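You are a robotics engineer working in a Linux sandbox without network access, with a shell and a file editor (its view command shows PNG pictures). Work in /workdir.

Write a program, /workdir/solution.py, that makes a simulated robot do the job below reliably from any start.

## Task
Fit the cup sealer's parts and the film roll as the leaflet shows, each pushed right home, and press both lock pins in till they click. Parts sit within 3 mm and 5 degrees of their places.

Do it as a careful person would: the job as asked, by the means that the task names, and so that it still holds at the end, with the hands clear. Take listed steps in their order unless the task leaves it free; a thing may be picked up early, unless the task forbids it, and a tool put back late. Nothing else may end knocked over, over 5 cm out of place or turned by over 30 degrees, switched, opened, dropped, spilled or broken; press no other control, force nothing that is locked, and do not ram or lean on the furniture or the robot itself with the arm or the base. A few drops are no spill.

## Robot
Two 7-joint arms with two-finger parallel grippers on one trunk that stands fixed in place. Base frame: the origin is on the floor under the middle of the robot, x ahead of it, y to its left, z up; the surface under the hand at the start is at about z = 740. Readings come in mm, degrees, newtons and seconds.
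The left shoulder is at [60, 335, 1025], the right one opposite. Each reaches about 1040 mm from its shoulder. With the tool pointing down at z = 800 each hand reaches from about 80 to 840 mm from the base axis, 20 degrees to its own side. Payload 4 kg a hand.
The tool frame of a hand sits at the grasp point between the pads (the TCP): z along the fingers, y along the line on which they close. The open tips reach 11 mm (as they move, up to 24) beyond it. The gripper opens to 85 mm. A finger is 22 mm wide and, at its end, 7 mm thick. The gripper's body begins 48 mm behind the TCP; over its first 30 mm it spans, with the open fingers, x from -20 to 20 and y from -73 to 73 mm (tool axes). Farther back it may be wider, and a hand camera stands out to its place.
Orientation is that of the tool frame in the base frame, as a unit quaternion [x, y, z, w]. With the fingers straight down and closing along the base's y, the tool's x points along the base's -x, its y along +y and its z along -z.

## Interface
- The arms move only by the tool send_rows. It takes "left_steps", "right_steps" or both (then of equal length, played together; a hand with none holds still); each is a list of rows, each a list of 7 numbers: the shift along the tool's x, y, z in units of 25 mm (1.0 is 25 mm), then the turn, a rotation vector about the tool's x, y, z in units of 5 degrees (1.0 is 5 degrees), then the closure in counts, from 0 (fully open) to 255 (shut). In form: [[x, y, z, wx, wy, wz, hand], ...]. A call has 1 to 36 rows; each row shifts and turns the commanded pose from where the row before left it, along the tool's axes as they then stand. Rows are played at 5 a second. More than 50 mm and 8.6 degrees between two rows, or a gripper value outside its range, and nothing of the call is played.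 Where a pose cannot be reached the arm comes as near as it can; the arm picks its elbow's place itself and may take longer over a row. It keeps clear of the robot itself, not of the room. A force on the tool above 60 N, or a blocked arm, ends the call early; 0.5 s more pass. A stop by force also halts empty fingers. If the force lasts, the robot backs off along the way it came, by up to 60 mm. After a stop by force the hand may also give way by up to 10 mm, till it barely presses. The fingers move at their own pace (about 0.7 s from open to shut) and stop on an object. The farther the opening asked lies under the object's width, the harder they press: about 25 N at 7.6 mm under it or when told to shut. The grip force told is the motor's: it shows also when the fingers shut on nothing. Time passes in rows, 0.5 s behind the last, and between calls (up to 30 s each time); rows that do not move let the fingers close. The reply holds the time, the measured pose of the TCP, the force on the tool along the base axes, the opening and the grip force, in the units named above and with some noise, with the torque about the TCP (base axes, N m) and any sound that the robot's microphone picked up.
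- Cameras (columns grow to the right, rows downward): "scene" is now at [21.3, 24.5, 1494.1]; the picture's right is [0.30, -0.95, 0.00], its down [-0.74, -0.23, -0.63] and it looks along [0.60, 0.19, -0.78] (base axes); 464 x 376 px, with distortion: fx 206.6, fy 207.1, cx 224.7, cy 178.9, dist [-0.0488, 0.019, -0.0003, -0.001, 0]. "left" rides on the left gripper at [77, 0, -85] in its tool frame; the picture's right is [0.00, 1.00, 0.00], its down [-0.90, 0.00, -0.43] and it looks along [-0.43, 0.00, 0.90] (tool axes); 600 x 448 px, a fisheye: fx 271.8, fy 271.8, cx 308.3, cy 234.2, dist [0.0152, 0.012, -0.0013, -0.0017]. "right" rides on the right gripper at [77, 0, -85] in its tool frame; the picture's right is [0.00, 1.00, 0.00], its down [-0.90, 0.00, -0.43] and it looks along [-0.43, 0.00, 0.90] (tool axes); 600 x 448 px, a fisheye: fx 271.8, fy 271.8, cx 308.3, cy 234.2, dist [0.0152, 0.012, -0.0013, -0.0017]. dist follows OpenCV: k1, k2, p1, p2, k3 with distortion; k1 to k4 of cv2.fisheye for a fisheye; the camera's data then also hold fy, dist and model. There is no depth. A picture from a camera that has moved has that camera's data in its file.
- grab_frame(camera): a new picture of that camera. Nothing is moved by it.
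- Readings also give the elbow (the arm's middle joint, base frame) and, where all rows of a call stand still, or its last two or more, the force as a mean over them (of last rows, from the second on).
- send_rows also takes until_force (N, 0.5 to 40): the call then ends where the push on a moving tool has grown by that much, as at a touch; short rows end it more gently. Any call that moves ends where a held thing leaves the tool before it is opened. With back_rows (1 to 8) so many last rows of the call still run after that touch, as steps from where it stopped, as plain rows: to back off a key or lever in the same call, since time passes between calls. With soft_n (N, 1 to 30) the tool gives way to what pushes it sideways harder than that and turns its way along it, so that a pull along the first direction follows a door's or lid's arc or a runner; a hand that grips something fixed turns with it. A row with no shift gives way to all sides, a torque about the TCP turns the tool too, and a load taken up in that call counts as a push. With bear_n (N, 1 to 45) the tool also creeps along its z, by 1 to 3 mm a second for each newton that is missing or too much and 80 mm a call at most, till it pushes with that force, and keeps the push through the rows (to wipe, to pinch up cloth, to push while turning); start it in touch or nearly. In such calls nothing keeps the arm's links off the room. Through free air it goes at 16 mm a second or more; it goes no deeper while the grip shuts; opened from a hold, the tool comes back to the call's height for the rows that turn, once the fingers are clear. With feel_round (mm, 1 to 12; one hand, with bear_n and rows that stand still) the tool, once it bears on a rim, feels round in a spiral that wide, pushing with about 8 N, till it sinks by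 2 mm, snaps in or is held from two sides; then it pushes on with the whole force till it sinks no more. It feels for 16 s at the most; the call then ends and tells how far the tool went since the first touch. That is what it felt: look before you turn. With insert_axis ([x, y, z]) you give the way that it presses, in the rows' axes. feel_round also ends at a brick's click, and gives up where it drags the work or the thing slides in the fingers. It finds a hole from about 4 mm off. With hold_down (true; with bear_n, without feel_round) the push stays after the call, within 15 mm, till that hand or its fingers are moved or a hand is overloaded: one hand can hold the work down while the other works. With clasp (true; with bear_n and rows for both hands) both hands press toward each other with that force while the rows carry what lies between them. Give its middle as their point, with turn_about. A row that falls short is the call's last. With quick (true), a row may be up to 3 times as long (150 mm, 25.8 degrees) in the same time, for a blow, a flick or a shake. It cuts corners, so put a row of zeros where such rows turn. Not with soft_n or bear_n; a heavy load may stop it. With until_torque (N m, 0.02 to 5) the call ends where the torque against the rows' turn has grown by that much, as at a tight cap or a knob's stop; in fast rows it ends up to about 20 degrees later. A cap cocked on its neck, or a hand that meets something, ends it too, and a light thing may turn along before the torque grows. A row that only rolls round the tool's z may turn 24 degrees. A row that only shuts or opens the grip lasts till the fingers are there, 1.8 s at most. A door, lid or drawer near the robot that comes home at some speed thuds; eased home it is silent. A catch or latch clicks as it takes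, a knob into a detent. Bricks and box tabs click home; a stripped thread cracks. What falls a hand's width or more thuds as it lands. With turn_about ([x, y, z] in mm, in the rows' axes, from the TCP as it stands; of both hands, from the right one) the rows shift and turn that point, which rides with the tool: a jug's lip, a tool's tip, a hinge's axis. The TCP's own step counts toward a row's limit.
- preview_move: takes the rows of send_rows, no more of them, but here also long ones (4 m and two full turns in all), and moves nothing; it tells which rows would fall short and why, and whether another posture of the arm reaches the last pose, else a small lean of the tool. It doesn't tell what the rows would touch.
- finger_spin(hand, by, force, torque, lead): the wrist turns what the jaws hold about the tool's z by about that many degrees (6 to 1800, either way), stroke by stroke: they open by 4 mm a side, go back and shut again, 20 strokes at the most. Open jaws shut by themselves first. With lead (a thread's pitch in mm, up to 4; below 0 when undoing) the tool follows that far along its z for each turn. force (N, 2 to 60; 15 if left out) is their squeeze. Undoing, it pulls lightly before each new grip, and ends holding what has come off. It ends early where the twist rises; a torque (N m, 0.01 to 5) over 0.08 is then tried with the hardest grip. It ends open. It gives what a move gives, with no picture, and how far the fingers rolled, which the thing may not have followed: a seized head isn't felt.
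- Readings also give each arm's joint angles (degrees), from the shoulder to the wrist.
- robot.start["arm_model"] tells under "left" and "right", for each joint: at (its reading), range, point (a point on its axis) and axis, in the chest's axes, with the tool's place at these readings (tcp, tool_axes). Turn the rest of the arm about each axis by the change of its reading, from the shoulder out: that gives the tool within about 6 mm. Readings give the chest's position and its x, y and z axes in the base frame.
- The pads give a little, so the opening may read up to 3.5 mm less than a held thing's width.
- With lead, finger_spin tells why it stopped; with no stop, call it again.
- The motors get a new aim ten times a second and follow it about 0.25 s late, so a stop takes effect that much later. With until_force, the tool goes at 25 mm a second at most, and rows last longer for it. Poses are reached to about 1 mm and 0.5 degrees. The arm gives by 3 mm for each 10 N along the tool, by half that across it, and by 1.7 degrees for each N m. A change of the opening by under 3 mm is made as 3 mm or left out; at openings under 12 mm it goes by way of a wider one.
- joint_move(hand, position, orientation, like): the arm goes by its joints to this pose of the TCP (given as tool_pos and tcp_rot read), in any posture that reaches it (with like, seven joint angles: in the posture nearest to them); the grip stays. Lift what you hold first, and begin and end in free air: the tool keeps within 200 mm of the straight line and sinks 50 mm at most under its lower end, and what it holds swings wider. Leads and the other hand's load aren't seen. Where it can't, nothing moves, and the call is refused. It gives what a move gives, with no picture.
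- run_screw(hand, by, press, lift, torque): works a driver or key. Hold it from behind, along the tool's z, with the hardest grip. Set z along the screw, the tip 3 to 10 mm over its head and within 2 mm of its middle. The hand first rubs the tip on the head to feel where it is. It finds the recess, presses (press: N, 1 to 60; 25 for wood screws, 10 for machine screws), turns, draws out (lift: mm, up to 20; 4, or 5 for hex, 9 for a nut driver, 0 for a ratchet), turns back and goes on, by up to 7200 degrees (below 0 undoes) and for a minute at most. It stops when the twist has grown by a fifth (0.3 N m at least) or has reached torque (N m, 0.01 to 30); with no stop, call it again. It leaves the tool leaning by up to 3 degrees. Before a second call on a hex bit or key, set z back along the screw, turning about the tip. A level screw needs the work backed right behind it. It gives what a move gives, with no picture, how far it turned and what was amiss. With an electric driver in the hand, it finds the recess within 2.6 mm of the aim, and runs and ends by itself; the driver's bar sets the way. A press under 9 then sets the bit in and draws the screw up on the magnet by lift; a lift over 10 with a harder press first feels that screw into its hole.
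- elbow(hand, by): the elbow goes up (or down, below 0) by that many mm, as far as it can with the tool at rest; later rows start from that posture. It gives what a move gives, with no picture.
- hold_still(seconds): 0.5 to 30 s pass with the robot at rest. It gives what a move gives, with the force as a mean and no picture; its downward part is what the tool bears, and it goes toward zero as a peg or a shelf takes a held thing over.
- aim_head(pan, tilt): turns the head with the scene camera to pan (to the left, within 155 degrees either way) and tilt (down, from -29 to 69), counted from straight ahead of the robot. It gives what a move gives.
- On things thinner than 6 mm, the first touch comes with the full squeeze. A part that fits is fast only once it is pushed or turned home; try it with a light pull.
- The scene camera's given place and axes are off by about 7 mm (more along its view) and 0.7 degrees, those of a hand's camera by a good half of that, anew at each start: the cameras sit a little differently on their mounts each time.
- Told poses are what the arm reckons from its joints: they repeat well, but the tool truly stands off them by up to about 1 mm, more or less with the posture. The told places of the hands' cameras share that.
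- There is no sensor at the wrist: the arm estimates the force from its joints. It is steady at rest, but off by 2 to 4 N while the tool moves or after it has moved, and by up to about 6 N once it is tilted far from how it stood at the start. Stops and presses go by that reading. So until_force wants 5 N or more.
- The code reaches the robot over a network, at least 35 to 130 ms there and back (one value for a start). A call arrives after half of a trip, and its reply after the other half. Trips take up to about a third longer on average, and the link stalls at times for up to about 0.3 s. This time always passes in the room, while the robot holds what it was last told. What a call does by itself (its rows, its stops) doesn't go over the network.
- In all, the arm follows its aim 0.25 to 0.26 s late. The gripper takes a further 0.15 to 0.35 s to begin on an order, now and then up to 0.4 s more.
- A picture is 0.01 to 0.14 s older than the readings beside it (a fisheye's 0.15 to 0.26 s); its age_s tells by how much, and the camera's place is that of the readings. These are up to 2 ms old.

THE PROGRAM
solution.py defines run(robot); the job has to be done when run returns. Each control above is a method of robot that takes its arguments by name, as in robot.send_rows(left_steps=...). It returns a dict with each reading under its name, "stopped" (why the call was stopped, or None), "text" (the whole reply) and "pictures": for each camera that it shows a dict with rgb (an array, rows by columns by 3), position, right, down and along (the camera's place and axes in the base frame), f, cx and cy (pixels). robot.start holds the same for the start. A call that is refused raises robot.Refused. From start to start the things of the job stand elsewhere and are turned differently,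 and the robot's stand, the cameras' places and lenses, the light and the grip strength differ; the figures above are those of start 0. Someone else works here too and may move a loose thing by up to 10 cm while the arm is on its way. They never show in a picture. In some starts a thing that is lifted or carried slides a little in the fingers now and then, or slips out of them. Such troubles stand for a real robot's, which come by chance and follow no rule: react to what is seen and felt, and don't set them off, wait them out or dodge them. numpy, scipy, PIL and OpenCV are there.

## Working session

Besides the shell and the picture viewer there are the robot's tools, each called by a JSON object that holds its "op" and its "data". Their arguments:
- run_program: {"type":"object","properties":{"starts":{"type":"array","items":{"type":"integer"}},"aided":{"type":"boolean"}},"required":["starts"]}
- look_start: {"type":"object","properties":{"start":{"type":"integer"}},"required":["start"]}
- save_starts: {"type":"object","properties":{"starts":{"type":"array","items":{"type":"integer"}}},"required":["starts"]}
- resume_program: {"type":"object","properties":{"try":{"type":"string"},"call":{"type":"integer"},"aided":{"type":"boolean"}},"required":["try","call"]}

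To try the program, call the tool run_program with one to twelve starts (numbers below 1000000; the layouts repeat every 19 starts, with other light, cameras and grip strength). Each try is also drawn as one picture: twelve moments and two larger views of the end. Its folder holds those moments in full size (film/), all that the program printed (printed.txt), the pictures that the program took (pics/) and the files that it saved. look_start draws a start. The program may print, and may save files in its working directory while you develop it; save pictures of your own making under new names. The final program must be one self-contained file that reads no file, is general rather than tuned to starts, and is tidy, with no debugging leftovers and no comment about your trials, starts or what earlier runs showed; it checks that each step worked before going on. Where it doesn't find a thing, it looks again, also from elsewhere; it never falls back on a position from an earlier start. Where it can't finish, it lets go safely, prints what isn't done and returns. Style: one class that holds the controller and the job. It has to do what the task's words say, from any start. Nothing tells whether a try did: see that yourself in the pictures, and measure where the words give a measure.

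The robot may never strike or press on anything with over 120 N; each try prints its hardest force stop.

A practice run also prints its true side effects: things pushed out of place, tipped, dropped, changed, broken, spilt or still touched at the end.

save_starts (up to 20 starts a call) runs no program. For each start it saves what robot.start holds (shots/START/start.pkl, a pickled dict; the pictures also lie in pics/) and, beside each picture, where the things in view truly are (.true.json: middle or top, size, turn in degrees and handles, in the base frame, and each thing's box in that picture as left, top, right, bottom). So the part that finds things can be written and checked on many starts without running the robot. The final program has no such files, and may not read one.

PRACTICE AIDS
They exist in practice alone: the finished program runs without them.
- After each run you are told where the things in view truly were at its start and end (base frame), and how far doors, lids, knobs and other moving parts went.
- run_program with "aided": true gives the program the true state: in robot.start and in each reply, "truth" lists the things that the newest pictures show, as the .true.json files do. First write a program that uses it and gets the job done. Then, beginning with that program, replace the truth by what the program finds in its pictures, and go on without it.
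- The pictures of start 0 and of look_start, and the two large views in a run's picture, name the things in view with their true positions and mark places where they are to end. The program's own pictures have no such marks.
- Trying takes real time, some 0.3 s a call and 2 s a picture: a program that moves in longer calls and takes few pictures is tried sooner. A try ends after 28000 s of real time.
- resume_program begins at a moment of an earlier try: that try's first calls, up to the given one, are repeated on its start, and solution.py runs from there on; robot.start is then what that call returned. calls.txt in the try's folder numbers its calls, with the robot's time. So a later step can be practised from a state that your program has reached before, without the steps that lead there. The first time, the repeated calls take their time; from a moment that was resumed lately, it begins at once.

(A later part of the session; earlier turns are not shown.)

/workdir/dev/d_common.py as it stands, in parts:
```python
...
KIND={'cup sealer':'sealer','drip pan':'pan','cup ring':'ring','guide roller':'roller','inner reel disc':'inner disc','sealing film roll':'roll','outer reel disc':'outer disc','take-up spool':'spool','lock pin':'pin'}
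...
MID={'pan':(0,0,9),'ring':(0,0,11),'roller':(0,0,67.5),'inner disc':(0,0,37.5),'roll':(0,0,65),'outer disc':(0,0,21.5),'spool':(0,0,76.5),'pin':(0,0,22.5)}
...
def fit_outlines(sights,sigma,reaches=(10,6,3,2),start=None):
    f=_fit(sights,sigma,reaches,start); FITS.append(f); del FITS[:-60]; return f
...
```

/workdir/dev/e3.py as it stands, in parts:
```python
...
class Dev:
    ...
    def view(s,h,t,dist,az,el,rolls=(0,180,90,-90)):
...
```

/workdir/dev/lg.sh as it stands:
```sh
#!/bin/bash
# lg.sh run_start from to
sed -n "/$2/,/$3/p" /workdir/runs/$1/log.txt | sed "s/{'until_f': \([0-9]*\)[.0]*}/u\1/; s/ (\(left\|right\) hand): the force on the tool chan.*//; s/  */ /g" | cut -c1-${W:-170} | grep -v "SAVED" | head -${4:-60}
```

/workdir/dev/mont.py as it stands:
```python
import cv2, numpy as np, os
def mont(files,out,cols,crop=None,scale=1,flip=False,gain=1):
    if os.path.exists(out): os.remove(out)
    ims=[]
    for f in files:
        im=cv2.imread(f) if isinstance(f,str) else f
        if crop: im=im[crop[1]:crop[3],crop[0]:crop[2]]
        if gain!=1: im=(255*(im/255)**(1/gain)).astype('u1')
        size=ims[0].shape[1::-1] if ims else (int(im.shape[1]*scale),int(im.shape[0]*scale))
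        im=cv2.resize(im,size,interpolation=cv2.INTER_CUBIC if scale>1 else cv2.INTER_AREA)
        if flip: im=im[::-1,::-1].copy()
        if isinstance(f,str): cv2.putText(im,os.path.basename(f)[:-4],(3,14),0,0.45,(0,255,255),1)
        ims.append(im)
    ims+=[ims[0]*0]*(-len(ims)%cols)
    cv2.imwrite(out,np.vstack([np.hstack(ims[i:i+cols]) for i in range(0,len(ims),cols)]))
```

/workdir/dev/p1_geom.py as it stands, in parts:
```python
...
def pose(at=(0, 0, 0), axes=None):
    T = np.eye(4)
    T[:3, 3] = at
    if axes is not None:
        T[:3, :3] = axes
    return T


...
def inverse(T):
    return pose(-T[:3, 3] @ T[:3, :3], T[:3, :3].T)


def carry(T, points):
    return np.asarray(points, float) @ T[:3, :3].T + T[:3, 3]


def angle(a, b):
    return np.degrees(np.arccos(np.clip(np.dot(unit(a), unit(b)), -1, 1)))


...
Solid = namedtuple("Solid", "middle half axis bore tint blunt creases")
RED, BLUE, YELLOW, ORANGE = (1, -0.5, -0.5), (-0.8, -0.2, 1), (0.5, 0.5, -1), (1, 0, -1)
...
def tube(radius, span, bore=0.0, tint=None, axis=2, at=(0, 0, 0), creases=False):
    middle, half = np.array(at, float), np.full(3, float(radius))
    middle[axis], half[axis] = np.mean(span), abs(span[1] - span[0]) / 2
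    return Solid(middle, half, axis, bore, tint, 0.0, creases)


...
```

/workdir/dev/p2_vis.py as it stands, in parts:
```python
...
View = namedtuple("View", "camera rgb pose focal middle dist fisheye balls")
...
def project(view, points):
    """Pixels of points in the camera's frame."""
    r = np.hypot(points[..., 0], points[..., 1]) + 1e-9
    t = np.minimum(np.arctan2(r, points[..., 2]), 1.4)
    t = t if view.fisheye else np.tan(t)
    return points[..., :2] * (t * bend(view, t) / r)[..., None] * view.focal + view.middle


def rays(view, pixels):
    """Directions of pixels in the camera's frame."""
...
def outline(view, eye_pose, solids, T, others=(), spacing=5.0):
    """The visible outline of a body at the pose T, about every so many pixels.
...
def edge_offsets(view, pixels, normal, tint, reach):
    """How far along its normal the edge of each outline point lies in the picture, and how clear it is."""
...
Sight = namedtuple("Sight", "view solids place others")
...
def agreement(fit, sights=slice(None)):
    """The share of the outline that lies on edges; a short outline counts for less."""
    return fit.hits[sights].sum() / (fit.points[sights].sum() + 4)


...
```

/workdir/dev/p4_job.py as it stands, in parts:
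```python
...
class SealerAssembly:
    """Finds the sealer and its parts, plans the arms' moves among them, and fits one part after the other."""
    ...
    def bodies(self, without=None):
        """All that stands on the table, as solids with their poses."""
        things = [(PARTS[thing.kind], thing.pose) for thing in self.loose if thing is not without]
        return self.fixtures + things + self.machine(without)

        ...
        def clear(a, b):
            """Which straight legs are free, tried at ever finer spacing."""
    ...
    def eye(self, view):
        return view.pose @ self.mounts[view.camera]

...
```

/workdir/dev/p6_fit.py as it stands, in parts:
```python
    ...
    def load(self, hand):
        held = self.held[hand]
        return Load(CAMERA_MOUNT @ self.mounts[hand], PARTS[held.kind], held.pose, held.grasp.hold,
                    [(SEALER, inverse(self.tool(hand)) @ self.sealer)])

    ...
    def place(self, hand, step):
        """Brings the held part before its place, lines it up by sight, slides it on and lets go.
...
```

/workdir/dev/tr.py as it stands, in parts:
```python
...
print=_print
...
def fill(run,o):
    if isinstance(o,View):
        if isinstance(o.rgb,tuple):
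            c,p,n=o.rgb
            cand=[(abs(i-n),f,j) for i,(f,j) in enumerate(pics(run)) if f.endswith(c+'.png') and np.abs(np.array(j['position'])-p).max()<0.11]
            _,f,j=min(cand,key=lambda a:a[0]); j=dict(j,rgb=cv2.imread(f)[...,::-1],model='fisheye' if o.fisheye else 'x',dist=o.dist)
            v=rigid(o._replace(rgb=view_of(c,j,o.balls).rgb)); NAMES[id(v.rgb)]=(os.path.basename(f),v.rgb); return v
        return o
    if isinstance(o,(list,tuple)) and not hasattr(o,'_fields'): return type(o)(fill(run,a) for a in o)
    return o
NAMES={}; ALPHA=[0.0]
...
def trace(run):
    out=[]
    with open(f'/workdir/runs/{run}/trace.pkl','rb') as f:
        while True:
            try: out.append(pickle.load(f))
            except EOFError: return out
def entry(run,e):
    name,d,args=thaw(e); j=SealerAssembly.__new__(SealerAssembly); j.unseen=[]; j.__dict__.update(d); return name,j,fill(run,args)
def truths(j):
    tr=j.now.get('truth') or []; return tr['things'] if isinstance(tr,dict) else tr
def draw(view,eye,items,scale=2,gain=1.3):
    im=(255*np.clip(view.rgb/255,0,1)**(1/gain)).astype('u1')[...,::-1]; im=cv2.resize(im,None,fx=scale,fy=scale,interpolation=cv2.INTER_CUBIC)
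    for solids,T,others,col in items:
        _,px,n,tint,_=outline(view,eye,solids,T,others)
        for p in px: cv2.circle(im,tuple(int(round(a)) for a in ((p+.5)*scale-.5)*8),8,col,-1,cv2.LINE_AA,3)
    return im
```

```bash
cd /workdir/dev; W=190 ./lg.sh 016_start39 "PLAN right lock" "FAILED" 14; echo; W=190 ./lg.sh 016_start47 "PLAN left lock" "DONE right" 200 | grep -v "held\|REFUSED" | awk '!/send/ || n++<22' | head -75
```

```text
[828 1267s] PLAN right lock pin right cost 100 tilt 75 w 16 cam dn n=6 0.6s
[832 1272s] track pin [ 0.3 -1.2 -2.5] at [237.7 259.1 748.5] 0.47 0.42 0.53 [32] err [-0.2 -2.4 5.5] 0
[838 1279s] track pin [ 0.8 -1.2 0. ] at [238.5 257.9 748.5] 0.47 0.44 0.51 [32 44] err [-1. -1.6 5.5] 0
[839 1282s] send r 31.6mm u9 F [2.2 1.4 1.8] at [-249.8 -210. 46.9] o 30.0 STOP row 6
[840 1283s] send r 6.6mm u9 F [2.8 1.6 1.6] at [-250. -210. 47.] o 30.4 STOP row 2
right lock pin: the right hand met something on its way
[842 1286s] PLAN right lock pin right cost 98 tilt 75 w 16 cam dn n=6 0.6s
[846 1290s] track pin [-0. -0.5 -0. ] at [238.5 257.4 748.5] 0.50 0.46 0.50 [34] err [-1. -1.3 5.5] 0
[852 1297s] track pin [0.8 0.1 0. ] at [239.2 257.5 748.5] 0.60 0.62 0.60 [34 48] err [-1.7 -1.3 5.5] 0
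[858 1304s] track pin [ 0.2 0.9 -0. ] at [239.5 258.4 748.5] 0.52 0.40 0.52 [34 46 57] err [-2. -1.6 5.5] -0
[859 1305s] send r 17.2mm u9 F [2.5 1.9 3.5] at [-250.7 -215.8 45.1] o 29.3 STOP row 3
[860 1306s] send r 17.6mm u9 F [1.8 2.1 2.1] at [-251.4 -215.7 45.1] o 29.3 STOP row 3
right lock pin: the right hand met something on its way
[862 1309s] PLAN right lock pin right cost 98 tilt 75 w 16 cam dn n=6 0.7s

[692 1168s] PLAN left lock pin left cost 60 tilt 15 w 16 cam dn n=36 2.6s
[699 1182s] track pin [-1.2 -0.3 -3.1] at [275.8 405.3 740. ] 0.79 0.68 0.74 [30] err [2.2 0.7 5.5] -0
[705 1189s] track pin [-1.6 -0.4 0. ] at [274.2 404.8 740. ] 0.65 0.68 0.73 [30 44] err [3.8 1.2 5.5] -0
[711 1194s] track pin [1.8 0.7 2.7] at [276. 405.5 742.7] 0.55 0.64 0.70 [30 44 52] err [1.8 0.6 2.8] -1
[713 1197s] grip left 15.5 30.9
[724 1212s] sealer [-0. 0.9 -0.3 0.1] 0.79/342
[730 1218s] sealer [-0. 0.4 -0.6 0.1] 0.81/733
[736 1223s] sealer [-0. 0.2 -0.4 0. ] 0.80/1125
[740 1227s] enter rim 21.5 left 26.8
[741 1230s] send l 12.3mm u6 F [-0.5 1. 1.1] at [-118.3 -44.7 301. ] o 15.5 STOP row 9
[742 1231s] send l 3.9mm u6 F [-0.5 0.9 0.9] at [-118.3 -44.7 301. ] o 15.5 STOP row 4
[745 1236s] send l 8.3mm u6 F [-1.3 2.3 1. ] at [-116.4 -43.3 298.5] o 15.5 STOP row 9
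[745 1236s] entered True 5
[746 1237s] send l 9.9mm u26 F [-4.5 2.4 19.1] at [-116.2 -44.5 297.8] o 15.5 
[747 1243s] send l 46.0mm u26 F [-3.6 1.5 2.7] at [-117.5 -43.6 270.6] o 15.3 STOP row 27
[747 1243s] slid left lock pin short 0 left -12.0 felt False
left lock pin: the pin does not go in as it should
[754 1250s] sealer [ 0. -0.2 -0.4 0. ] 0.79/345
[760 1256s] sealer [-0. 0. -0.6 0. ] 0.80/730
[766 1261s] sealer [ 0.1 0. -0.5 0. ] 0.80/1127
[770 1265s] enter rim 21.5 left 25.9
[771 1267s] send l 11.4mm u6 F [-1.1 1.5 0.5] at [-117.8 -44.3 296.9] o 15.3 
[772 1268s] send l 8.4mm u26 F [-1.5 2. 0.5] at [-117.7 -44.5 288.6] o 15.3 
[773 1274s] send l 38.1mm u26 F [-1. 2.5 1.7] at [-117.8 -43.1 270.7] o 15.3 STOP row 27
[773 1274s] slid left lock pin short 0 left -11.8 felt False
left lock pin: the pin does not go in as it should
[777 1279s] PUT BACK
[784 1291s] send l 47.4mm u8 F [0.5 0.5 0.2] at [-313.4 256.2 96.6] o 15.3 
[785 1296s] send l 45.5mm u6 F [-0.6 1.4 1.2] at [-313.8 256.1 51.4] o 15.3 
[788 1302s] PLAN left lock pin left cost 40 tilt 15 w 16 cam dn n=36 2.8s
[792 1308s] track pin [0. 0. 0.] at [276. 405.5 742.7] 0.00 0.00 0.00 [30] err [ 1.8 23.6 -11.2] 89
left lock pin: the pin is no longer where it was seen
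[808 1338s] found pin [293 423 743] 0.55 missing [] 2s leaflet [array([630.45, 497.43, 0.44])]
[808 1338s] PLAN left lock pin left cost 57 tilt 15 w 16 cam dn n=38 2.6s
[813 1349s] track pin [-3.9 1.4 -3. ] at [289.3 424.1 740. ] 0.39 0.26 0.30 [19] err [-11.3 4.9 -8.5] 90
[819 1356s] track pin [ 0.3 1.9 -0. ] at [289.5 426. 740. ] 0.39 0.35 0.37 [19 28] err [-11.5 3. -8.5] 90
[825 1362s] track pin [0. 0. 0.] at [289.5 426. 740. ] 0.33 0.34 0.35 [19 26 37] err [-11.5 3. -8.5] 90
left lock pin: the pin is no longer where it was seen
[839 1385s] found pin [294 424 743] 0.43 missing [] 3s leaflet [array([630.45, 497.43, 0.44])]
[839 1385s] PLAN left lock pin left cost 57 tilt 15 w 16 cam dn n=36 2.7s
[846 1401s] track pin [-0.2 0.1 -2.2] at [305.7 140.7 740. ] 0.72 0.65 0.67 [32] err [ 1.3 1.3 -0.5] -0
[852 1408s] track pin [-0.1 -0.1 -0. ] at [305.6 140.6 740. ] 0.70 0.59 0.71 [32 47] err [ 1.4 1.4 -0.5] -0
[858 1414s] track pin [-0.1 -0. -0. ] at [305.5 140.5 739.9] 0.71 0.59 0.74 [32 47 56] err [ 1.5 1.5 -0.4] -0
[863 1419s] grip left 16.0 30.6
[873 1432s] sealer [ 0.2 -0. -0.1 0. ] 0.82/372
[879 1438s] sealer [-0. 0.2 -0.3 0. ] 0.83/750
[884 1442s] sealer [-0.1 0.1 -0.5 -0. ] 0.83/1120
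[885 1444s] enter rim 21.5 left 26.6
[886 1446s] send l 12.1mm u6 F [-0.9 1. -0.4] at [-118.4 -47.5 304.7] o 16.0 STOP row 7
[887 1447s] send l 7.4mm u6 F [-0.8 1. -0.6] at [-118.3 -47.4 304.8] o 16.0 STOP row 4
[890 1452s] send l 10.8mm u6 F [-0.6 1.2 -0.8] at [-116.6 -48. 302.2] o 16.0 STOP row 10
[893 1455s] send l 8.4mm u6 F [ 0. 1.6 -1.2] at [-118. -45.6 304.8] o 16.0 STOP row 5
[896 1459s] send l 10.8mm u6 F [-1.3 1.4 -0.3] at [-119.1 -47.1 304.8] o 16.0 STOP row 7
[899 1463s] send l 10.5mm u6 F [2.3 1.9 1. ] at [-118.4 -48.1 298.1] o 16.0 
[899 1463s] entered True 14
[900 1465s] send l 9.3mm u26 F [0.4 1. 3.3] at [-119. -48. 290.1] o 16.0 
[901 1471s] send l 39.3mm u26 F [1.6 0.1 1.3] at [-118.4 -48.5 268.6] o 15.5 STOP row 30
[901 1471s] slid left lock pin short 0 left -14.2 felt True
[904 1476s] DONE left lock pin
[904 1476s] PLAN right lock pin left cost 54 tilt 30 w 16 cam dn n=14 2.4s
[910 1487s] track pin [-0.7 -1.1 3. ] at [293. 422.5 746. ] 0.19 0.29 0.22 [32] err [-15. 6.5 -14.5] 90
[916 1494s] track pin [0. 0. 0.] at [293. 422.5 746. ] 0.17 0.20 0.19 [36 49] err [-15. 6.5 -14.5] 90
right lock pin: the pin is no longer where it was seen
[931 1520s] found pin [293 424 743] 0.31 missing [] 3s leaflet [array([630.45, 497.43, 0.44])]
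[931 1520s] PLAN right lock pin left cost 56 tilt 30 w 16 cam up n=14 2.3s
[936 1531s] track pin [-0.4 2.3 -3. ] at [292.8 425.9 740. ] 0.62 0.59 0.59 [18] err [-14.8 3.1 -8.5] 90
[942 1538s] track pin [ 0.1 -0.2 -0. ] at [293. 425.8 740. ] 0.62 0.48 0.64 [17 24] err [-15. 3.2 -8.5] 90
[948 1544s] track pin [0.1 0.7 0. ] at [293.1 426.4 740. ] 0.59 0.45 0.59 [17 24 29] err [-15.1 2.6 -8.5] 90
[953 1550s] grip left 0.0 23.7
right lock pin: the fingers did not close on the pin as they should
[968 1574s] found pin [294 423 743] 0.31 missing [] 3s leaflet [array([630.45, 497.43, 0.44])]
[968 1574s] PLAN right lock pin left cost 56 tilt 30 w 16 cam up n=14 2.3s
[974 1590s] track pin [-2.1 7.3 -3. ] at [291.4 430.8 740. ] 0.52 0.52 0.57 [17] err [-13.4 -1.8 -8.5] 90
[980 1597s] track pin [ 0.8 0.5 -0. ] at [292.2 431.3 740. ] 0.59 0.50 0.50 [17 23] err [-14.2 -2.3 -8.5] 90
[986 1603s] track pin [ 0.1 0.1 -0. ] at [292.2 431.4 740. ] 0.57 0.45 0.51 [17 23 28] err [-14.2 -2.4 -8.5] 90
```

```bash
cd /workdir/dev; export OMP_NUM_THREADS=1 OPENBLAS_NUM_THREADS=1; cat > /tmp/p1.py <<'E'
exec(open('/workdir/dev/tr.py').read())
ims=[]
for run,which in (('016_start39',(3,4,7)),('016_start47',(0,1,2))):
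    E=[e for e in trace(run) if e[0]=='track' and e[2][0][1]['kind']=='pin']
    for k in which:
        name,j,(thing,views)=entry(run,E[k]); v=views[-1]; eye=j.eye(v)
        c=project(v,carry(inverse(eye)@thing.pose,(0,0,22))).astype(int); R=100 if run.endswith('39') else 50
        im=draw(v,eye,[],scale=1,gain=1.0); im=cv2.copyMakeBorder(im,R,R,R,R,0)[c[1]:c[1]+2*R,c[0]:c[0]+2*R]
        ims.append(cv2.resize(im,(500,500),interpolation=cv2.INTER_CUBIC))
cv2.imwrite('/tmp/pins.png',np.vstack([np.hstack(ims[:3]),np.hstack(ims[3:6])]))
E
sed -i 's/return rigid(o._replace/return (o._replace/; s/v=rigid(o._replace(rgb=view_of(c,j,o.balls).rgb))/v=o._replace(rgb=view_of(c,j,o.balls).rgb)/' tr.py; python3 /tmp/p1.py && ls -la /tmp/pins.png
```

```text
-rw-r--r-- 1 agent agent 1488565 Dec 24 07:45 /tmp/pins.png
```

View /tmp/pins.png

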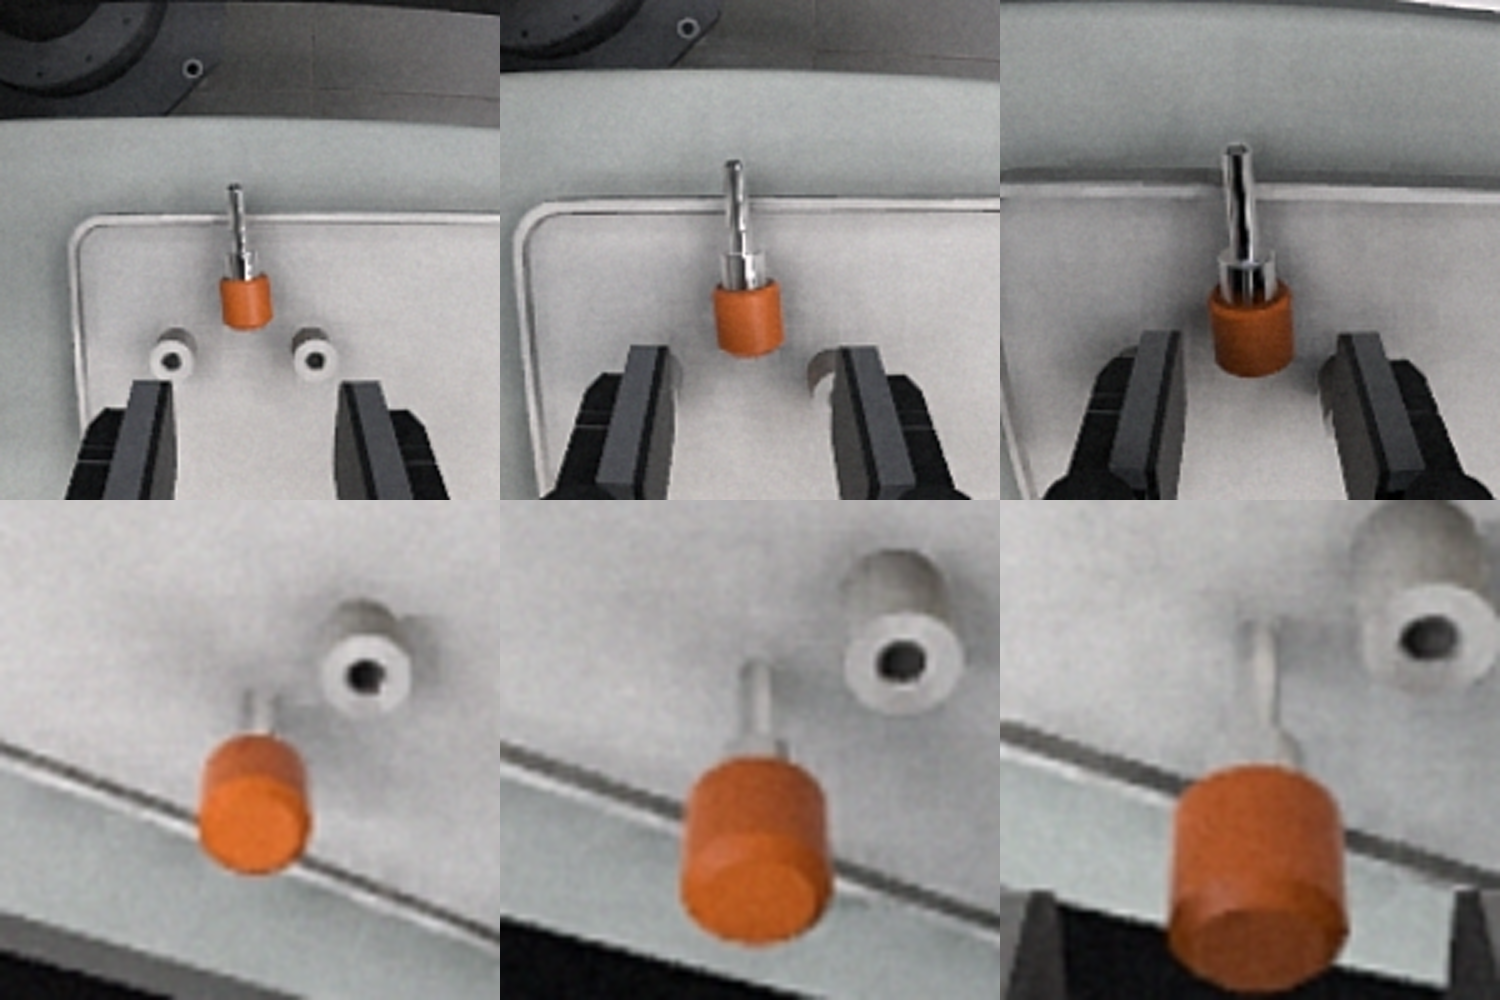

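```bash
cd /workdir/dev; export OMP_NUM_THREADS=1 OPENBLAS_NUM_THREADS=1; cat > /tmp/p2.py <<'E'
exec(open('/workdir/dev/tr.py').read())
run='016_start39'
E=[e for e in trace(run) if e[0]=='track' and e[2][0][1]['kind']=='pin']
V=[]
for k in (3,4,7):
    name,j,(thing,views)=entry(run,E[k]); v=views[-1]; eye=j.eye(v)
    c=project(v,carry(inverse(eye)@thing.pose,(0,0,22))).astype(int); V.append((v,eye,c))
def ray(k,p):
    v,eye,c=V[k]; px=c-100+(np.array(p)+.5)/2.5-.5; return eye[:3,3],eye[:3,:3]@rays(v,px)
for nm,p in (('postA',(171,360)),('postB',(315,360))):
    o,d=ray(0,p); print(nm,o+d*(762-o[2])/d[2])
o,d=ray(0,(149,360)); print('edge',o+d*(762-o[2])/d[2])
def tri(*rs):
    A=sum(np.eye(3)-np.outer(d,d) for o,d in rs); return np.linalg.solve(A,sum((np.eye(3)-np.outer(d,d))@o for o,d in rs))
print('tip',tri(ray(0,(235,187)),ray(1,(233,165)),ray(2,(238,150))))
print('head',tri(ray(0,(246,302)),ray(1,(249,318)),ray(2,(253,328))))
print([t for t in truths(j) if 'pin' in t['name'] or 'tray' in t['name']])
E
python3 /tmp/p2.py; python3 - <<'E'
import json,glob
for s in range(19):
    T={}
    for f in glob.glob(f'/workdir/shots/{s}/pics/*.true.json'):
        j=json.load(open(f)); j=j['things'] if isinstance(j,dict) else j
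        for t in j:
            if t['name'] in('lock pin','left sealer tray'): T[tuple(t['centre'])]=(t['name'][:4],t.get('size') if 'tray' in t['name'] else t['tilt'])
    print(s,T)
E
```

```text
postA [292.2 235.7 762. ]
postB [291.7 280.8 762. ]
edge [292.4 228.7 762. ]
tip [238.7 254.9 754.1]
head [275.1 258.9 753.4]
[{'name': 'lock pin', 'centre': [446.0, 117.0, 989.0], 'size': [16.0, 16.0, 45.0], 'yaw': 166.0, 'tilt': 1, 'foot_top_z': [967.0, 1012.0]}, {'name': 'lock pin', 'centre': [260.0, 257.0, 754.0], 'size': [16.0, 16.0, 45.0], 'yaw': 97.0, 'tilt': 90, 'foot_top_z': [743.0, 765.0]}, {'name': 'left sealer tray', 'centre': [401.0, 328.0, 751.0], 'size': [250.0, 310.0, 22.0], 'yaw': -89.0, 'tilt': 0, 'foot_top_z': [740.0, 762.0]}]
0 {(268.0, 407.0, 768.0): ('lock', 0), (272.0, 257.0, 762.0): ('lock', 0)}
1 {(328.0, 276.0, 768.0): ('lock', 0), (260.0, 257.0, 754.0): ('lock', 90)}
2 {(349.0, 391.0, 762.0): ('lock', 0), (397.0, 372.0, 768.0): ('lock', 0), (516.0, 425.0, 751.0): ('left', [250.0, 310.0, 22.0])}
3 {(277.0, 327.0, 762.0): ('lock', 0), (358.0, 155.0, 762.0): ('lock', 0)}
4 {(297.0, 331.0, 762.0): ('lock', 0), (325.0, 184.0, 762.0): ('lock', 0)}
5 {(351.0, 236.0, 762.0): ('lock', 0), (254.0, 220.0, 762.0): ('lock', 0)}
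6 {(485.0, 352.0, 768.0): ('lock', 0), (416.0, 313.0, 768.0): ('lock', 0)}
7 {(249.0, 258.0, 762.0): ('lock', 0), (246.0, 186.0, 762.0): ('lock', 0), (416.0, 375.0, 751.0): ('left', [250.0, 310.0, 22.0])}
8 {(273.0, 305.0, 768.0): ('lock', 0), (280.0, 35.0, 762.0): ('lock', 0)}
9 {(278.0, 406.0, 768.0): ('lock', 0), (307.0, 142.0, 762.0): ('lock', 0)}
10 {(261.0, 350.0, 768.0): ('lock', 0), (330.0, 283.0, 768.0): ('lock', 0), (406.0, 383.0, 751.0): ('left', [250.0, 310.0, 22.0])}
11 {(395.0, 358.0, 768.0): ('lock', 0), (294.0, 282.0, 762.0): ('lock', 0)}
12 {(319.0, 349.0, 768.0): ('lock', 0), (293.0, 129.0, 762.0): ('lock', 0)}
13 {(300.0, 348.0, 768.0): ('lock', 0), (310.0, 67.0, 762.0): ('lock', 0)}
14 {(245.0, 400.0, 762.0): ('lock', 0), (281.0, 229.0, 762.0): ('lock', 0), (416.0, 425.0, 751.0): ('left', [250.0, 310.0, 22.0])}
15 {(285.0, 308.0, 762.0): ('lock', 0), (326.0, 232.0, 768.0): ('lock', 0), (466.0, 325.0, 751.0): ('left', [250.0, 310.0, 22.0])}
16 {(345.0, 240.0, 762.0): ('lock', 0), (366.0, 69.0, 762.0): ('lock', 0)}
17 {(360.0, 232.0, 768.0): ('lock', 0), (332.0, 154.0, 762.0): ('lock', 0)}
18 {(430.0, 311.0, 768.0): ('lock', 0), (384.0, 90.0, 762.0): ('lock', 0)}
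```

```bash
cd /workdir/dev; export OMP_NUM_THREADS=1 OPENBLAS_NUM_THREADS=1; cat > pick_data.py <<'E'
# collects the close-up picks of runs -> /tmp/picks.pkl  (kind, thing, views(3), eyes, others, truth)
exec(open('/workdir/dev/tr.py').read())
rows=[]
for run in sorted(os.path.basename(d) for pat in sys.argv[1:] for d in glob.glob(f'/workdir/runs/{pat}_start*')):
    seq=[]
    for e in trace(run):
        if e[0]!='track': continue
        name,j,(thing,views)=entry(run,e)
        if len(views)==1: seq.append(dict(run=run,kind=thing.kind,poses=[],views=[],eyes=[],call=j.robot))
        r=seq[-1]; v=views[-1]; r['poses'].append(thing.pose); r['views'].append(tuple(v._replace(rgb=v.rgb.astype('f2')))); r['eyes'].append(j.eye(v)); r['mounts']=j.mounts
        r['others']=[([tuple(s) for s in so],T) for so,T in j.bodies() if np.abs(T-thing.pose).max()>1e-6]
        tt=[t for t in truths(j) if KIND.get(t['name'])==thing.kind]
        if tt: r['true']=min(tt,key=lambda t:np.linalg.norm(t['centre']-carry(thing.pose,MID[thing.kind])))
    rows+=[r for r in seq if r['kind'] in('pin','inner disc','ring')]; NAMES.clear()
pickle.dump(rows,open('/tmp/picks.pkl','wb')); print(len(rows))
E
python3 pick_data.py 016; cat > /tmp/pk.py <<'E'
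exec(open('/workdir/dev/tr.py').read())
ROWS=pickle.load(open('/tmp/picks.pkl','rb'))
def V(t): v=View(*t); return v._replace(rgb=v.rgb.astype('f4'))
def job(r):
    j=SealerAssembly.__new__(SealerAssembly); j.mounts=r['mounts']; j.bodies=lambda without=None:[([Solid(*s) for s in so],T) for so,T in r['others']]; j.loose=[]; j.rejected=[]; return j
E
cat > /tmp/p3.py <<'E'
exec(open('/tmp/pk.py').read())
np.set_printoptions(precision=2)
R=[r for r in ROWS if r['kind']=='pin' and r['true']['tilt']<5 and len(r['views'])==3]
def head(r=8,z0=30,z1=43.5,r2=6.5,z2=45): return [tube(r,(z0,z1),0,ORANGE),tube(r2,(z1,z2),0,ORANGE)]
def score(solids,dz=0):
    out=[]
    for r in R:
        T=pose((*r['poses'][-1][:2,3],(746 if r['true']['centre'][2]>765 else 740)+dz)); vs=[V(v) for v in r['views']]
        S=[Sight(v,solids,lambda x,e=e:(e,pose(x)@T),()) for v,e in zip(vs,r['eyes'])]
        f=fit_outlines(S,(8,8,3),(14,8,5,3,2)); 
        offs=[]
        for s in S:
            p,px,n,t,i=outline(s.view,s.place(f.x)[0],solids,s.place(f.x)[1],(),3); o,c=edge_offsets(s.view,px,n,t,2); offs.append(o[c>.3])
        o=np.concatenate(offs); out.append((f.x[2]+dz,agreement(f),o.mean(),o.std()))
    return np.array(out)
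for k in (dict(z1=44.9,r2=7.9),dict(),dict(z1=44,r2=7),dict(z1=43,r2=6),dict(z0=30.5),dict(r=7.9),dict(r=7.8,z0=30.3,z2=44.8)):
    o=score(head(**k)); print(k,o.mean(0),'z sd',o[:,0].std().round(2))
print(o[:,0]); print(score(head(),6)[:,0]); print(score(head(),-6)[:,0])
E
python3 /tmp/p3.py
```

```text
57
{'z1': 44.9, 'r2': 7.9} [-0.41  0.75 -0.08  0.69] z sd 1.13
{} [0.55 0.74 0.1  0.69] z sd 0.79
{'z1': 44, 'r2': 7} [-0.01  0.71  0.08  0.78] z sd 1.0
{'z1': 43, 'r2': 6} [0.99 0.74 0.15 0.63] z sd 0.95
{'z0': 30.5} [0.44 0.72 0.15 0.73] z sd 0.97
{'r': 7.9} [0.59 0.72 0.16 0.73] z sd 1.31
{'r': 7.8, 'z0': 30.3, 'z2': 44.8} [1.19 0.69 0.26 0.76] z sd 1.42
[ 3.66  3.99 -2.12  0.16  0.16  2.24  2.03 -0.05  0.48  0.54  1.41  0.87  0.58  1.63  2.64  1.3   0.66]
[ 4.16  3.99  2.25  2.5  -0.19  2.54  2.75  2.79  5.37  4.45  0.8   0.51  0.21  1.27  1.63  2.94  3.92]
[-1.94 -1.91 -3.49 -4.52 -0.7  -3.96 -3.04 -3.59 -0.61 -0.63  0.09 -0.22 -0.24  0.13  0.91 -3.3  -3.7 ]
```

```bash
cd /workdir/dev; export OMP_NUM_THREADS=1 OPENBLAS_NUM_THREADS=1; cat > /tmp/p4.py <<'E'
exec(open('/tmp/pk.py').read())
R=[r for r in ROWS if r['kind']=='pin' and r['true']['tilt']<5 and len(r['views'])==3]
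def head(r=8,z0=30,z1=43.5,r2=6.5,z2=45): return [tube(r,(z0,z1),0,ORANGE),tube(r2,(z1,z2),0,ORANGE)]
solids=head(); rows=[]
for r in [R[i] for i in (0,1,2,5,8,13)]:
    T=pose((*r['poses'][-1][:2,3],(746 if r['true']['centre'][2]>765 else 740))); vs=[V(v) for v in r['views']]
    S=[Sight(v,solids,lambda x,e=e:(e,pose(x)@T),()) for v,e in zip(vs,r['eyes'])]
    f=fit_outlines(S,(8,8,.1),(14,8,5,3,2)); ims=[]; print(r['run'],f.x,agreement(f))
    for s in S:
        eye,P=s.place(f.x); p,px,n,t,i=outline(s.view,eye,solids,P,(),3); o,cl=edge_offsets(s.view,px,n,t,3)
        c=px.mean(0).astype(int); k=4; Rr=30
        im=cv2.resize(np.clip(s.view.rgb,0,255).astype('u1')[c[1]-Rr:c[1]+Rr,c[0]-Rr:c[0]+Rr,::-1],None,fx=k,fy=k,interpolation=cv2.INTER_CUBIC)
        for a,b in zip(px,px+o[:,None]*n):
            for q,col in((a,(0,255,0)),(b,(255,0,0))): cv2.circle(im,tuple(((q-c+Rr+.5)*k*8-4).astype(int).tolist()),8,col,-1,cv2.LINE_AA,3)
        ims.append(im)
    rows.append(np.hstack(ims))
cv2.imwrite('/tmp/pins.png',np.vstack([np.hstack(rows[i:i+2]) for i in (0,2,4)]))
E
python3 /tmp/p4.py
```

```text
016_start38 [-0.6 -2.   0. ] 0.7117117117117117
016_start38 [-0.1  0.3  0. ] 0.7105263157894737
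016_start39 [1.2 0.5 0. ] 0.5897435897435898
016_start45 [-0.4  0.1  0. ] 0.6697247706422018
016_start46 [ 4.9 -3.8 -0. ] 0.8548387096774194
016_start50 [0.1 0.1 0. ] 0.6410256410256411
```

View /tmp/pins.png

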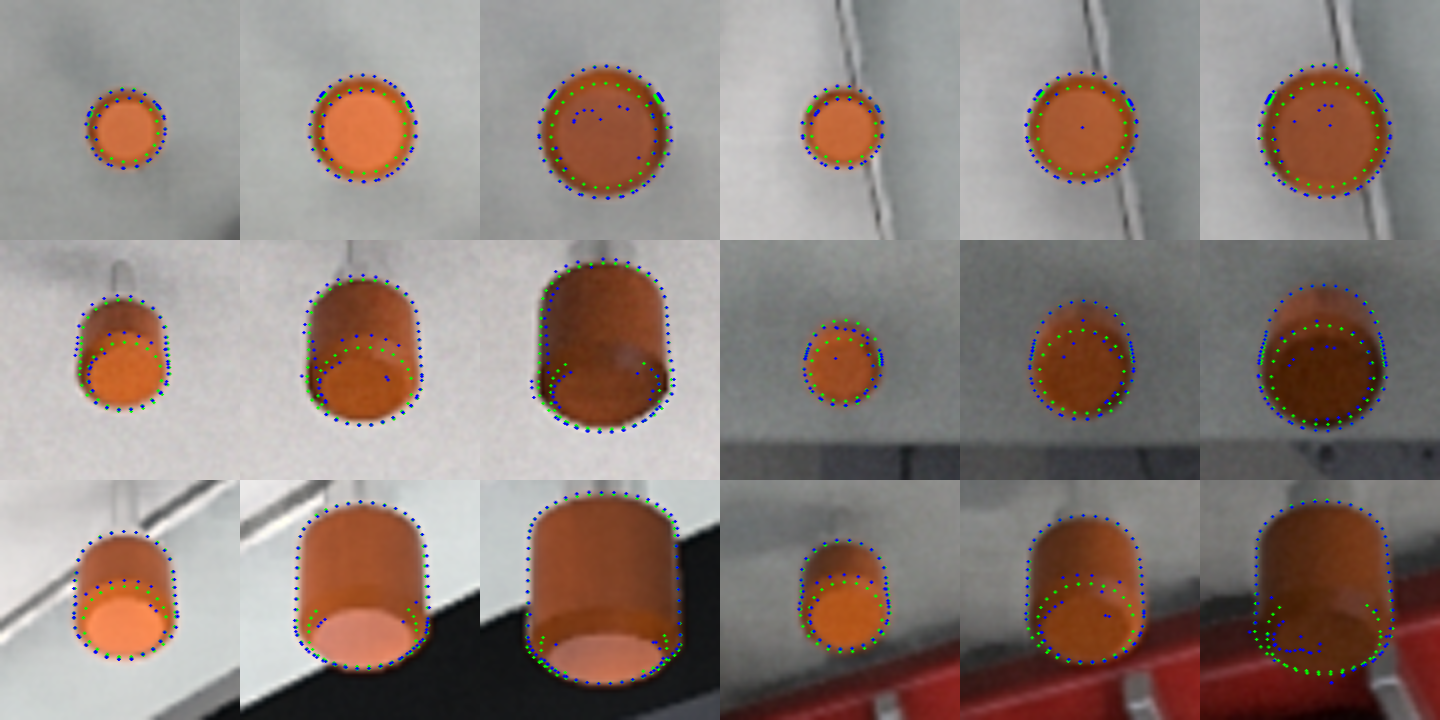

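```bash
cd /workdir/dev; export OMP_NUM_THREADS=1 OPENBLAS_NUM_THREADS=1; cat > /tmp/p3.py <<'E'
exec(open('/tmp/pk.py').read())
np.set_printoptions(precision=2)
R=[r for r in ROWS if r['kind']=='pin' and r['true']['tilt']<5 and len(r['views'])==3]
def head(r=8,z0=30,z1=43.4,r2=6.4,z2=45): return [tube(r,(z0,z1),0,ORANGE),tube(r2,(z1,z2))]
def score(solids,dz=0,sz=3):
    out=[]
    for r in R:
        T=pose((*r['poses'][-1][:2,3],(746 if r['true']['centre'][2]>765 else 740)+dz)); vs=[V(v) for v in r['views']]
        S=[Sight(v,solids,lambda x,e=e:(e,pose(x)@T),()) for v,e in zip(vs,r['eyes'])]
        f=fit_outlines(S,(8,8,sz),(14,8,5,3,2)); 
        offs=[]
        for s in S:
            p,px,n,t,i=outline(s.view,s.place(f.x)[0],solids,s.place(f.x)[1],(),3); o,c=edge_offsets(s.view,px,n,t,2); offs.append(o[c>.3])
        o=np.concatenate(offs); out.append((f.x[2]+dz,agreement(f),o.mean(),o.std()))
    return np.array(out)
for k in (dict(),dict(z1=44),dict(z1=43),dict(z0=30.5),dict(z0=29.5),dict(r=7.9),dict(r=8.1)):
    o=score(head(**k)); print(k,o.mean(0),'z sd',o[:,0].std().round(2))
for dz in (0,6,-6): print(score(head(),dz)[:,0])
for dz in (0,6,-6): print(score(head(),dz,.5)[:,1])
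print([int(angle(r['eyes'][-1][:3,3]-carry(r['poses'][-1],(0,0,38)),Z)) for r in R])
E
python3 /tmp/p3.py
```

```text
{} [0.81 0.89 0.03 0.39] z sd 0.81
{'z1': 44} [ 0.23  0.88 -0.03  0.44] z sd 0.76
{'z1': 43} [1.13 0.88 0.06 0.42] z sd 0.77
{'z0': 30.5} [0.85 0.87 0.07 0.44] z sd 0.79
{'z0': 29.5} [ 0.65  0.89 -0.01  0.42] z sd 0.75
{'r': 7.9} [1.25 0.87 0.11 0.45] z sd 1.08
{'r': 8.1} [ 0.16  0.89 -0.05  0.39] z sd 0.66
[ 2.03  2.6   1.99  0.43 -0.33  0.66  0.42  1.3  -0.49  0.01  0.58  0.38  0.3   0.92  1.18  0.64  1.21]
[4.41 4.14 2.89 2.87 0.25 2.67 2.95 3.19 4.58 6.7  1.17 0.97 0.73 1.48 1.84 3.99 3.64]
[-2.73 -1.26 -2.83 -4.39 -0.78 -4.07 -2.37 -5.57 -0.7  -0.43 -0.12 -0.11 -0.15  0.09  0.71 -5.85 -2.34]
[0.84 0.95 0.77 0.75 0.93 0.87 0.83 0.82 0.94 0.93 0.92 0.94 0.92 0.81 0.9  0.91 0.87]
[0.95 0.95 0.63 0.65 0.38 0.76 0.68 0.77 0.21 0.21 0.51 0.61 0.4  0.48 0.59 0.82 0.79]
[0.63 0.57 0.54 0.7  0.52 0.75 0.71 0.69 0.34 0.58 0.45 0.48 0.45 0.49 0.43 0.76 0.7 ]
[6, 6, 48, 21, 62, 19, 19, 21, 60, 48, 60, 46, 59, 48, 48, 20, 20]
```

```bash
cd /workdir/dev; W=170 ./lg.sh 016_start49 "PLAN inner" "DONE inner" 24; echo; W=170 ./lg.sh 016_start39 "PLAN inner" "DONE inner" 40 | tail -n +10; echo; W=170 ./lg.sh 016_start45 "PLAN right guide" "DONE right guide" 12
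```

```text
[328 536s] PLAN inner reel disc left cost 68 tilt 60 w 75 cam up n=4 1.0s
[335 549s] track inner disc [-1. -0.2 1. ] at [551. 480.5 746.3] 0.42 0.84 0.83 [111] err [ 0. -0.6 -0.8] -0
[341 556s] track inner disc [0.1 0.2 0.3] at [551. 480.7 746.6] 0.38 0.85 0.85 [113 126] err [-0. -0.7 -1.1] -0
[347 562s] track inner disc [0.1 0.1 0.2] at [551.1 480.8 746.7] 0.33 0.88 0.88 [111 126 143] err [-0.1 -0.8 -1.2] -0
[352 568s] grip left 65.9 25.0
inner reel disc: the fingers did not close on the inner disc as they should
[369 598s] found inner disc [553 481 744] 0.81 missing [] 2s leaflet [array([687.01, 471.14, -5.22])]
[369 598s] PLAN inner reel disc left cost 73 tilt 60 w 4 cam up n=4 0.9s
[375 611s] track inner disc [-1.8 -0.8 2.4] at [551.2 480. 746.1] 0.66 0.82 0.80 [51] err [ 0.8 -0. -0.6] -0
[380 616s] track inner disc [ 0. -0. 0.3] at [551.3 480. 746.4] 0.42 0.87 0.86 [51 79] err [ 0.7 -0. -0.9] -0
inner reel disc: the inner disc stands otherwise than planned for
[382 619s] PLAN inner reel disc left cost 69 tilt 60 w 4 cam up n=6 1.5s
[386 626s] track inner disc [ 0.2 0.2 -0.2] at [551.5 480.2 746.2] 0.55 0.88 0.87 [85] err [ 0.5 -0.2 -0.7] -0
inner reel disc: the inner disc stands otherwise than planned for
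[388 629s] PLAN inner reel disc left cost 71 tilt 60 w 4 cam up n=5 1.3s
[392 636s] track inner disc [ 0.1 -0.2 0. ] at [551.5 480. 746.2] 0.64 0.93 0.92 [83] err [ 0.5 -0. -0.7] -0
[398 642s] track inner disc [-0.1 0.1 0.3] at [551.4 480.1 746.5] 0.52 0.93 0.94 [ 83 104] err [ 0.6 -0.1 -1. ] -0
[404 648s] track inner disc [-0.1 -0.1 0.1] at [551.3 480. 746.6] 0.47 0.92 0.92 [ 83 105 124] err [ 0.7 -0. -1.1] -0
[407 652s] grip left 4.1 21.0
[413 657s] held 0.84 true-est [-0.8 -0.4 1.2] -0
[424 678s] held 0.77 true-est [-0.7 0.9 0.9] -0
[424 678s] sealer [-0.1 0. 0.3 0. ] 0.79/296
[430 684s] held 0.77 true-est [-0.2 0.3 1.2] -0
[430 684s] sealer [-0.1 -0.1 0.4 0. ] 0.78/567

[414 652s] sealer [ 0. 0. -0.2 -0. ] 0.83/864
[418 656s] enter rim 178.0 left 185.1
[419 658s] send l 14.1mm u6 F [ 2.2 -2.4 0.3] at [-117.8 -125. 280.8] o 4.0 STOP row 10
[420 659s] send l 2.6mm u6 F [ 0.5 -4.3 1.4] at [-117.6 -124.2 281.8] o 4.0 
[420 659s] entered True 2
[421 660s] send l 142.9mm u8 F [ 1.5 -1.9 0.3] at [-117.8 -123.9 282. ] o 4.0 STOP row 2
[422 662s] send l 71.3mm u8 F [ 1.8 -1.6 0.3] at [-117.5 -124. 282. ] o 4.0 STOP row 3
[423 663s] send l 71.4mm u8 F [ 1.3 -1.7 0.6] at [-117.5 -123.9 282.1] o 4.0 STOP row 3
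[423 663s] slid inner reel disc short 0 left 172.4 felt False
inner reel disc: the inner disc does not go in as it should
[429 668s] held 0.86 true-est [-0.5 -0.1 0.7] -0
[429 668s] sealer [-0.1 0.1 -0.1 -0. ] 0.78/443
[435 674s] held 0.94 true-est [-0.5 -0.3 0.6] -0
[435 674s] sealer [ 0. 0.1 -0.2 -0. ] 0.82/860
[439 678s] enter rim 178.0 left 183.7
[440 680s] send l 12.7mm u6 F [ 2.5 -1.5 0.7] at [-118.3 -124.2 281.8] o 4.0 STOP row 9
[441 682s] send l 143.0mm u8 F [ 2.1 -0.7 -0.1] at [-117.5 -106.1 282. ] o 4.0 STOP row 6
[442 690s] send l 71.4mm u8 F [ 2.2 -0.9 0.7] at [-118.4 -35.2 281.8] o 4.0 
[443 698s] send l 71.4mm u8 F [ 3.1 -1.8 0.3] at [-118.1 36.3 281.4] o 4.0 
[444 699s] send l 5.9mm u8 F [ 2.7 -1. 0.3] at [-118.2 42.4 282.1] o 4.0 
[445 701s] send l 20.2mm u8 F [ 1.2 -2. 0.5] at [-117.9 47.4 281.5] o 4.0 STOP row 7
[445 701s] slid inner reel disc short 0 left 1.2 felt True
[448 708s] PUSH inner reel disc
[452 713s] sealer [-0. -0.3 0.1 0. ] 0.84/429
[457 723s] send l 115.9mm u8 F [ 2.9 -1.6 -0.1] at [-114.3 16.2 251.4] o 20.7 
[458 725s] send l 18.7mm u8 F [ 2.5 -3.3 1.2] at [-113.6 20.8 252. ] o 20.7 STOP row 9
[458 725s] slid inner reel disc short 0 left 0.1 felt True
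[459 728s] pushed True
[459 728s] DONE inner reel disc

[221 375s] PLAN right guide roller left cost 75 tilt 30 w 17.7 cam dn n=4 1.1s
[235 406s] track roller [-0.8 -0.1 1.9] at [ 516. -170.4 746.1] 0.82 0.69 0.82 [89] err [ 0. 0.3 -0.6] -0
[241 412s] track roller [-0.2 -0.1 0.1] at [ 515.8 -170.4 746.2] 0.82 0.68 0.83 [ 89 111] err [ 0.2 0.3 -0.7] -0
[247 417s] track roller [-0.2 -0. 0.1] at [ 515.6 -170.5 746.4] 0.83 0.71 0.85 [ 89 111 126] err [ 0.3 0.4 -0.9] -0
[252 423s] grip left 18.0 42.6
[255 426s] send l 40.0mm {} F [-1.1 -0.9 -0.1] at [218. 41.4 180.7] o 0.0 STOP row 6 (left hand): the held thing left the tool; t 
right guide roller: the roller slipped out of the left hand
[266 444s] found roller [ 516 -169 744] 0.76 missing [] 3s leaflet [array([620.66, 449.7 , -0.47])]
[266 444s] PLAN right guide roller left cost 73 tilt 30 w 17.7 cam dn n=4 1.3s
[272 458s] track roller [-0.8 -1.2 2.3] at [ 515.5 -170.1 746.1] 0.39 0.73 0.85 [93] err [ 0.5 0.1 -0.6] -0
[278 465s] track roller [0. 0.3 0.2] at [ 515.6 -169.8 746.3] 0.85 0.68 0.82 [ 95 119] err [ 0.5 -0.3 -0.8] -0
[284 470s] track roller [-0.1 -0.1 -0. ] at [ 515.5 -169.9 746.3] 0.82 0.69 0.85 [ 95 119 133] err [ 0.6 -0.1 -0.8] -0
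```

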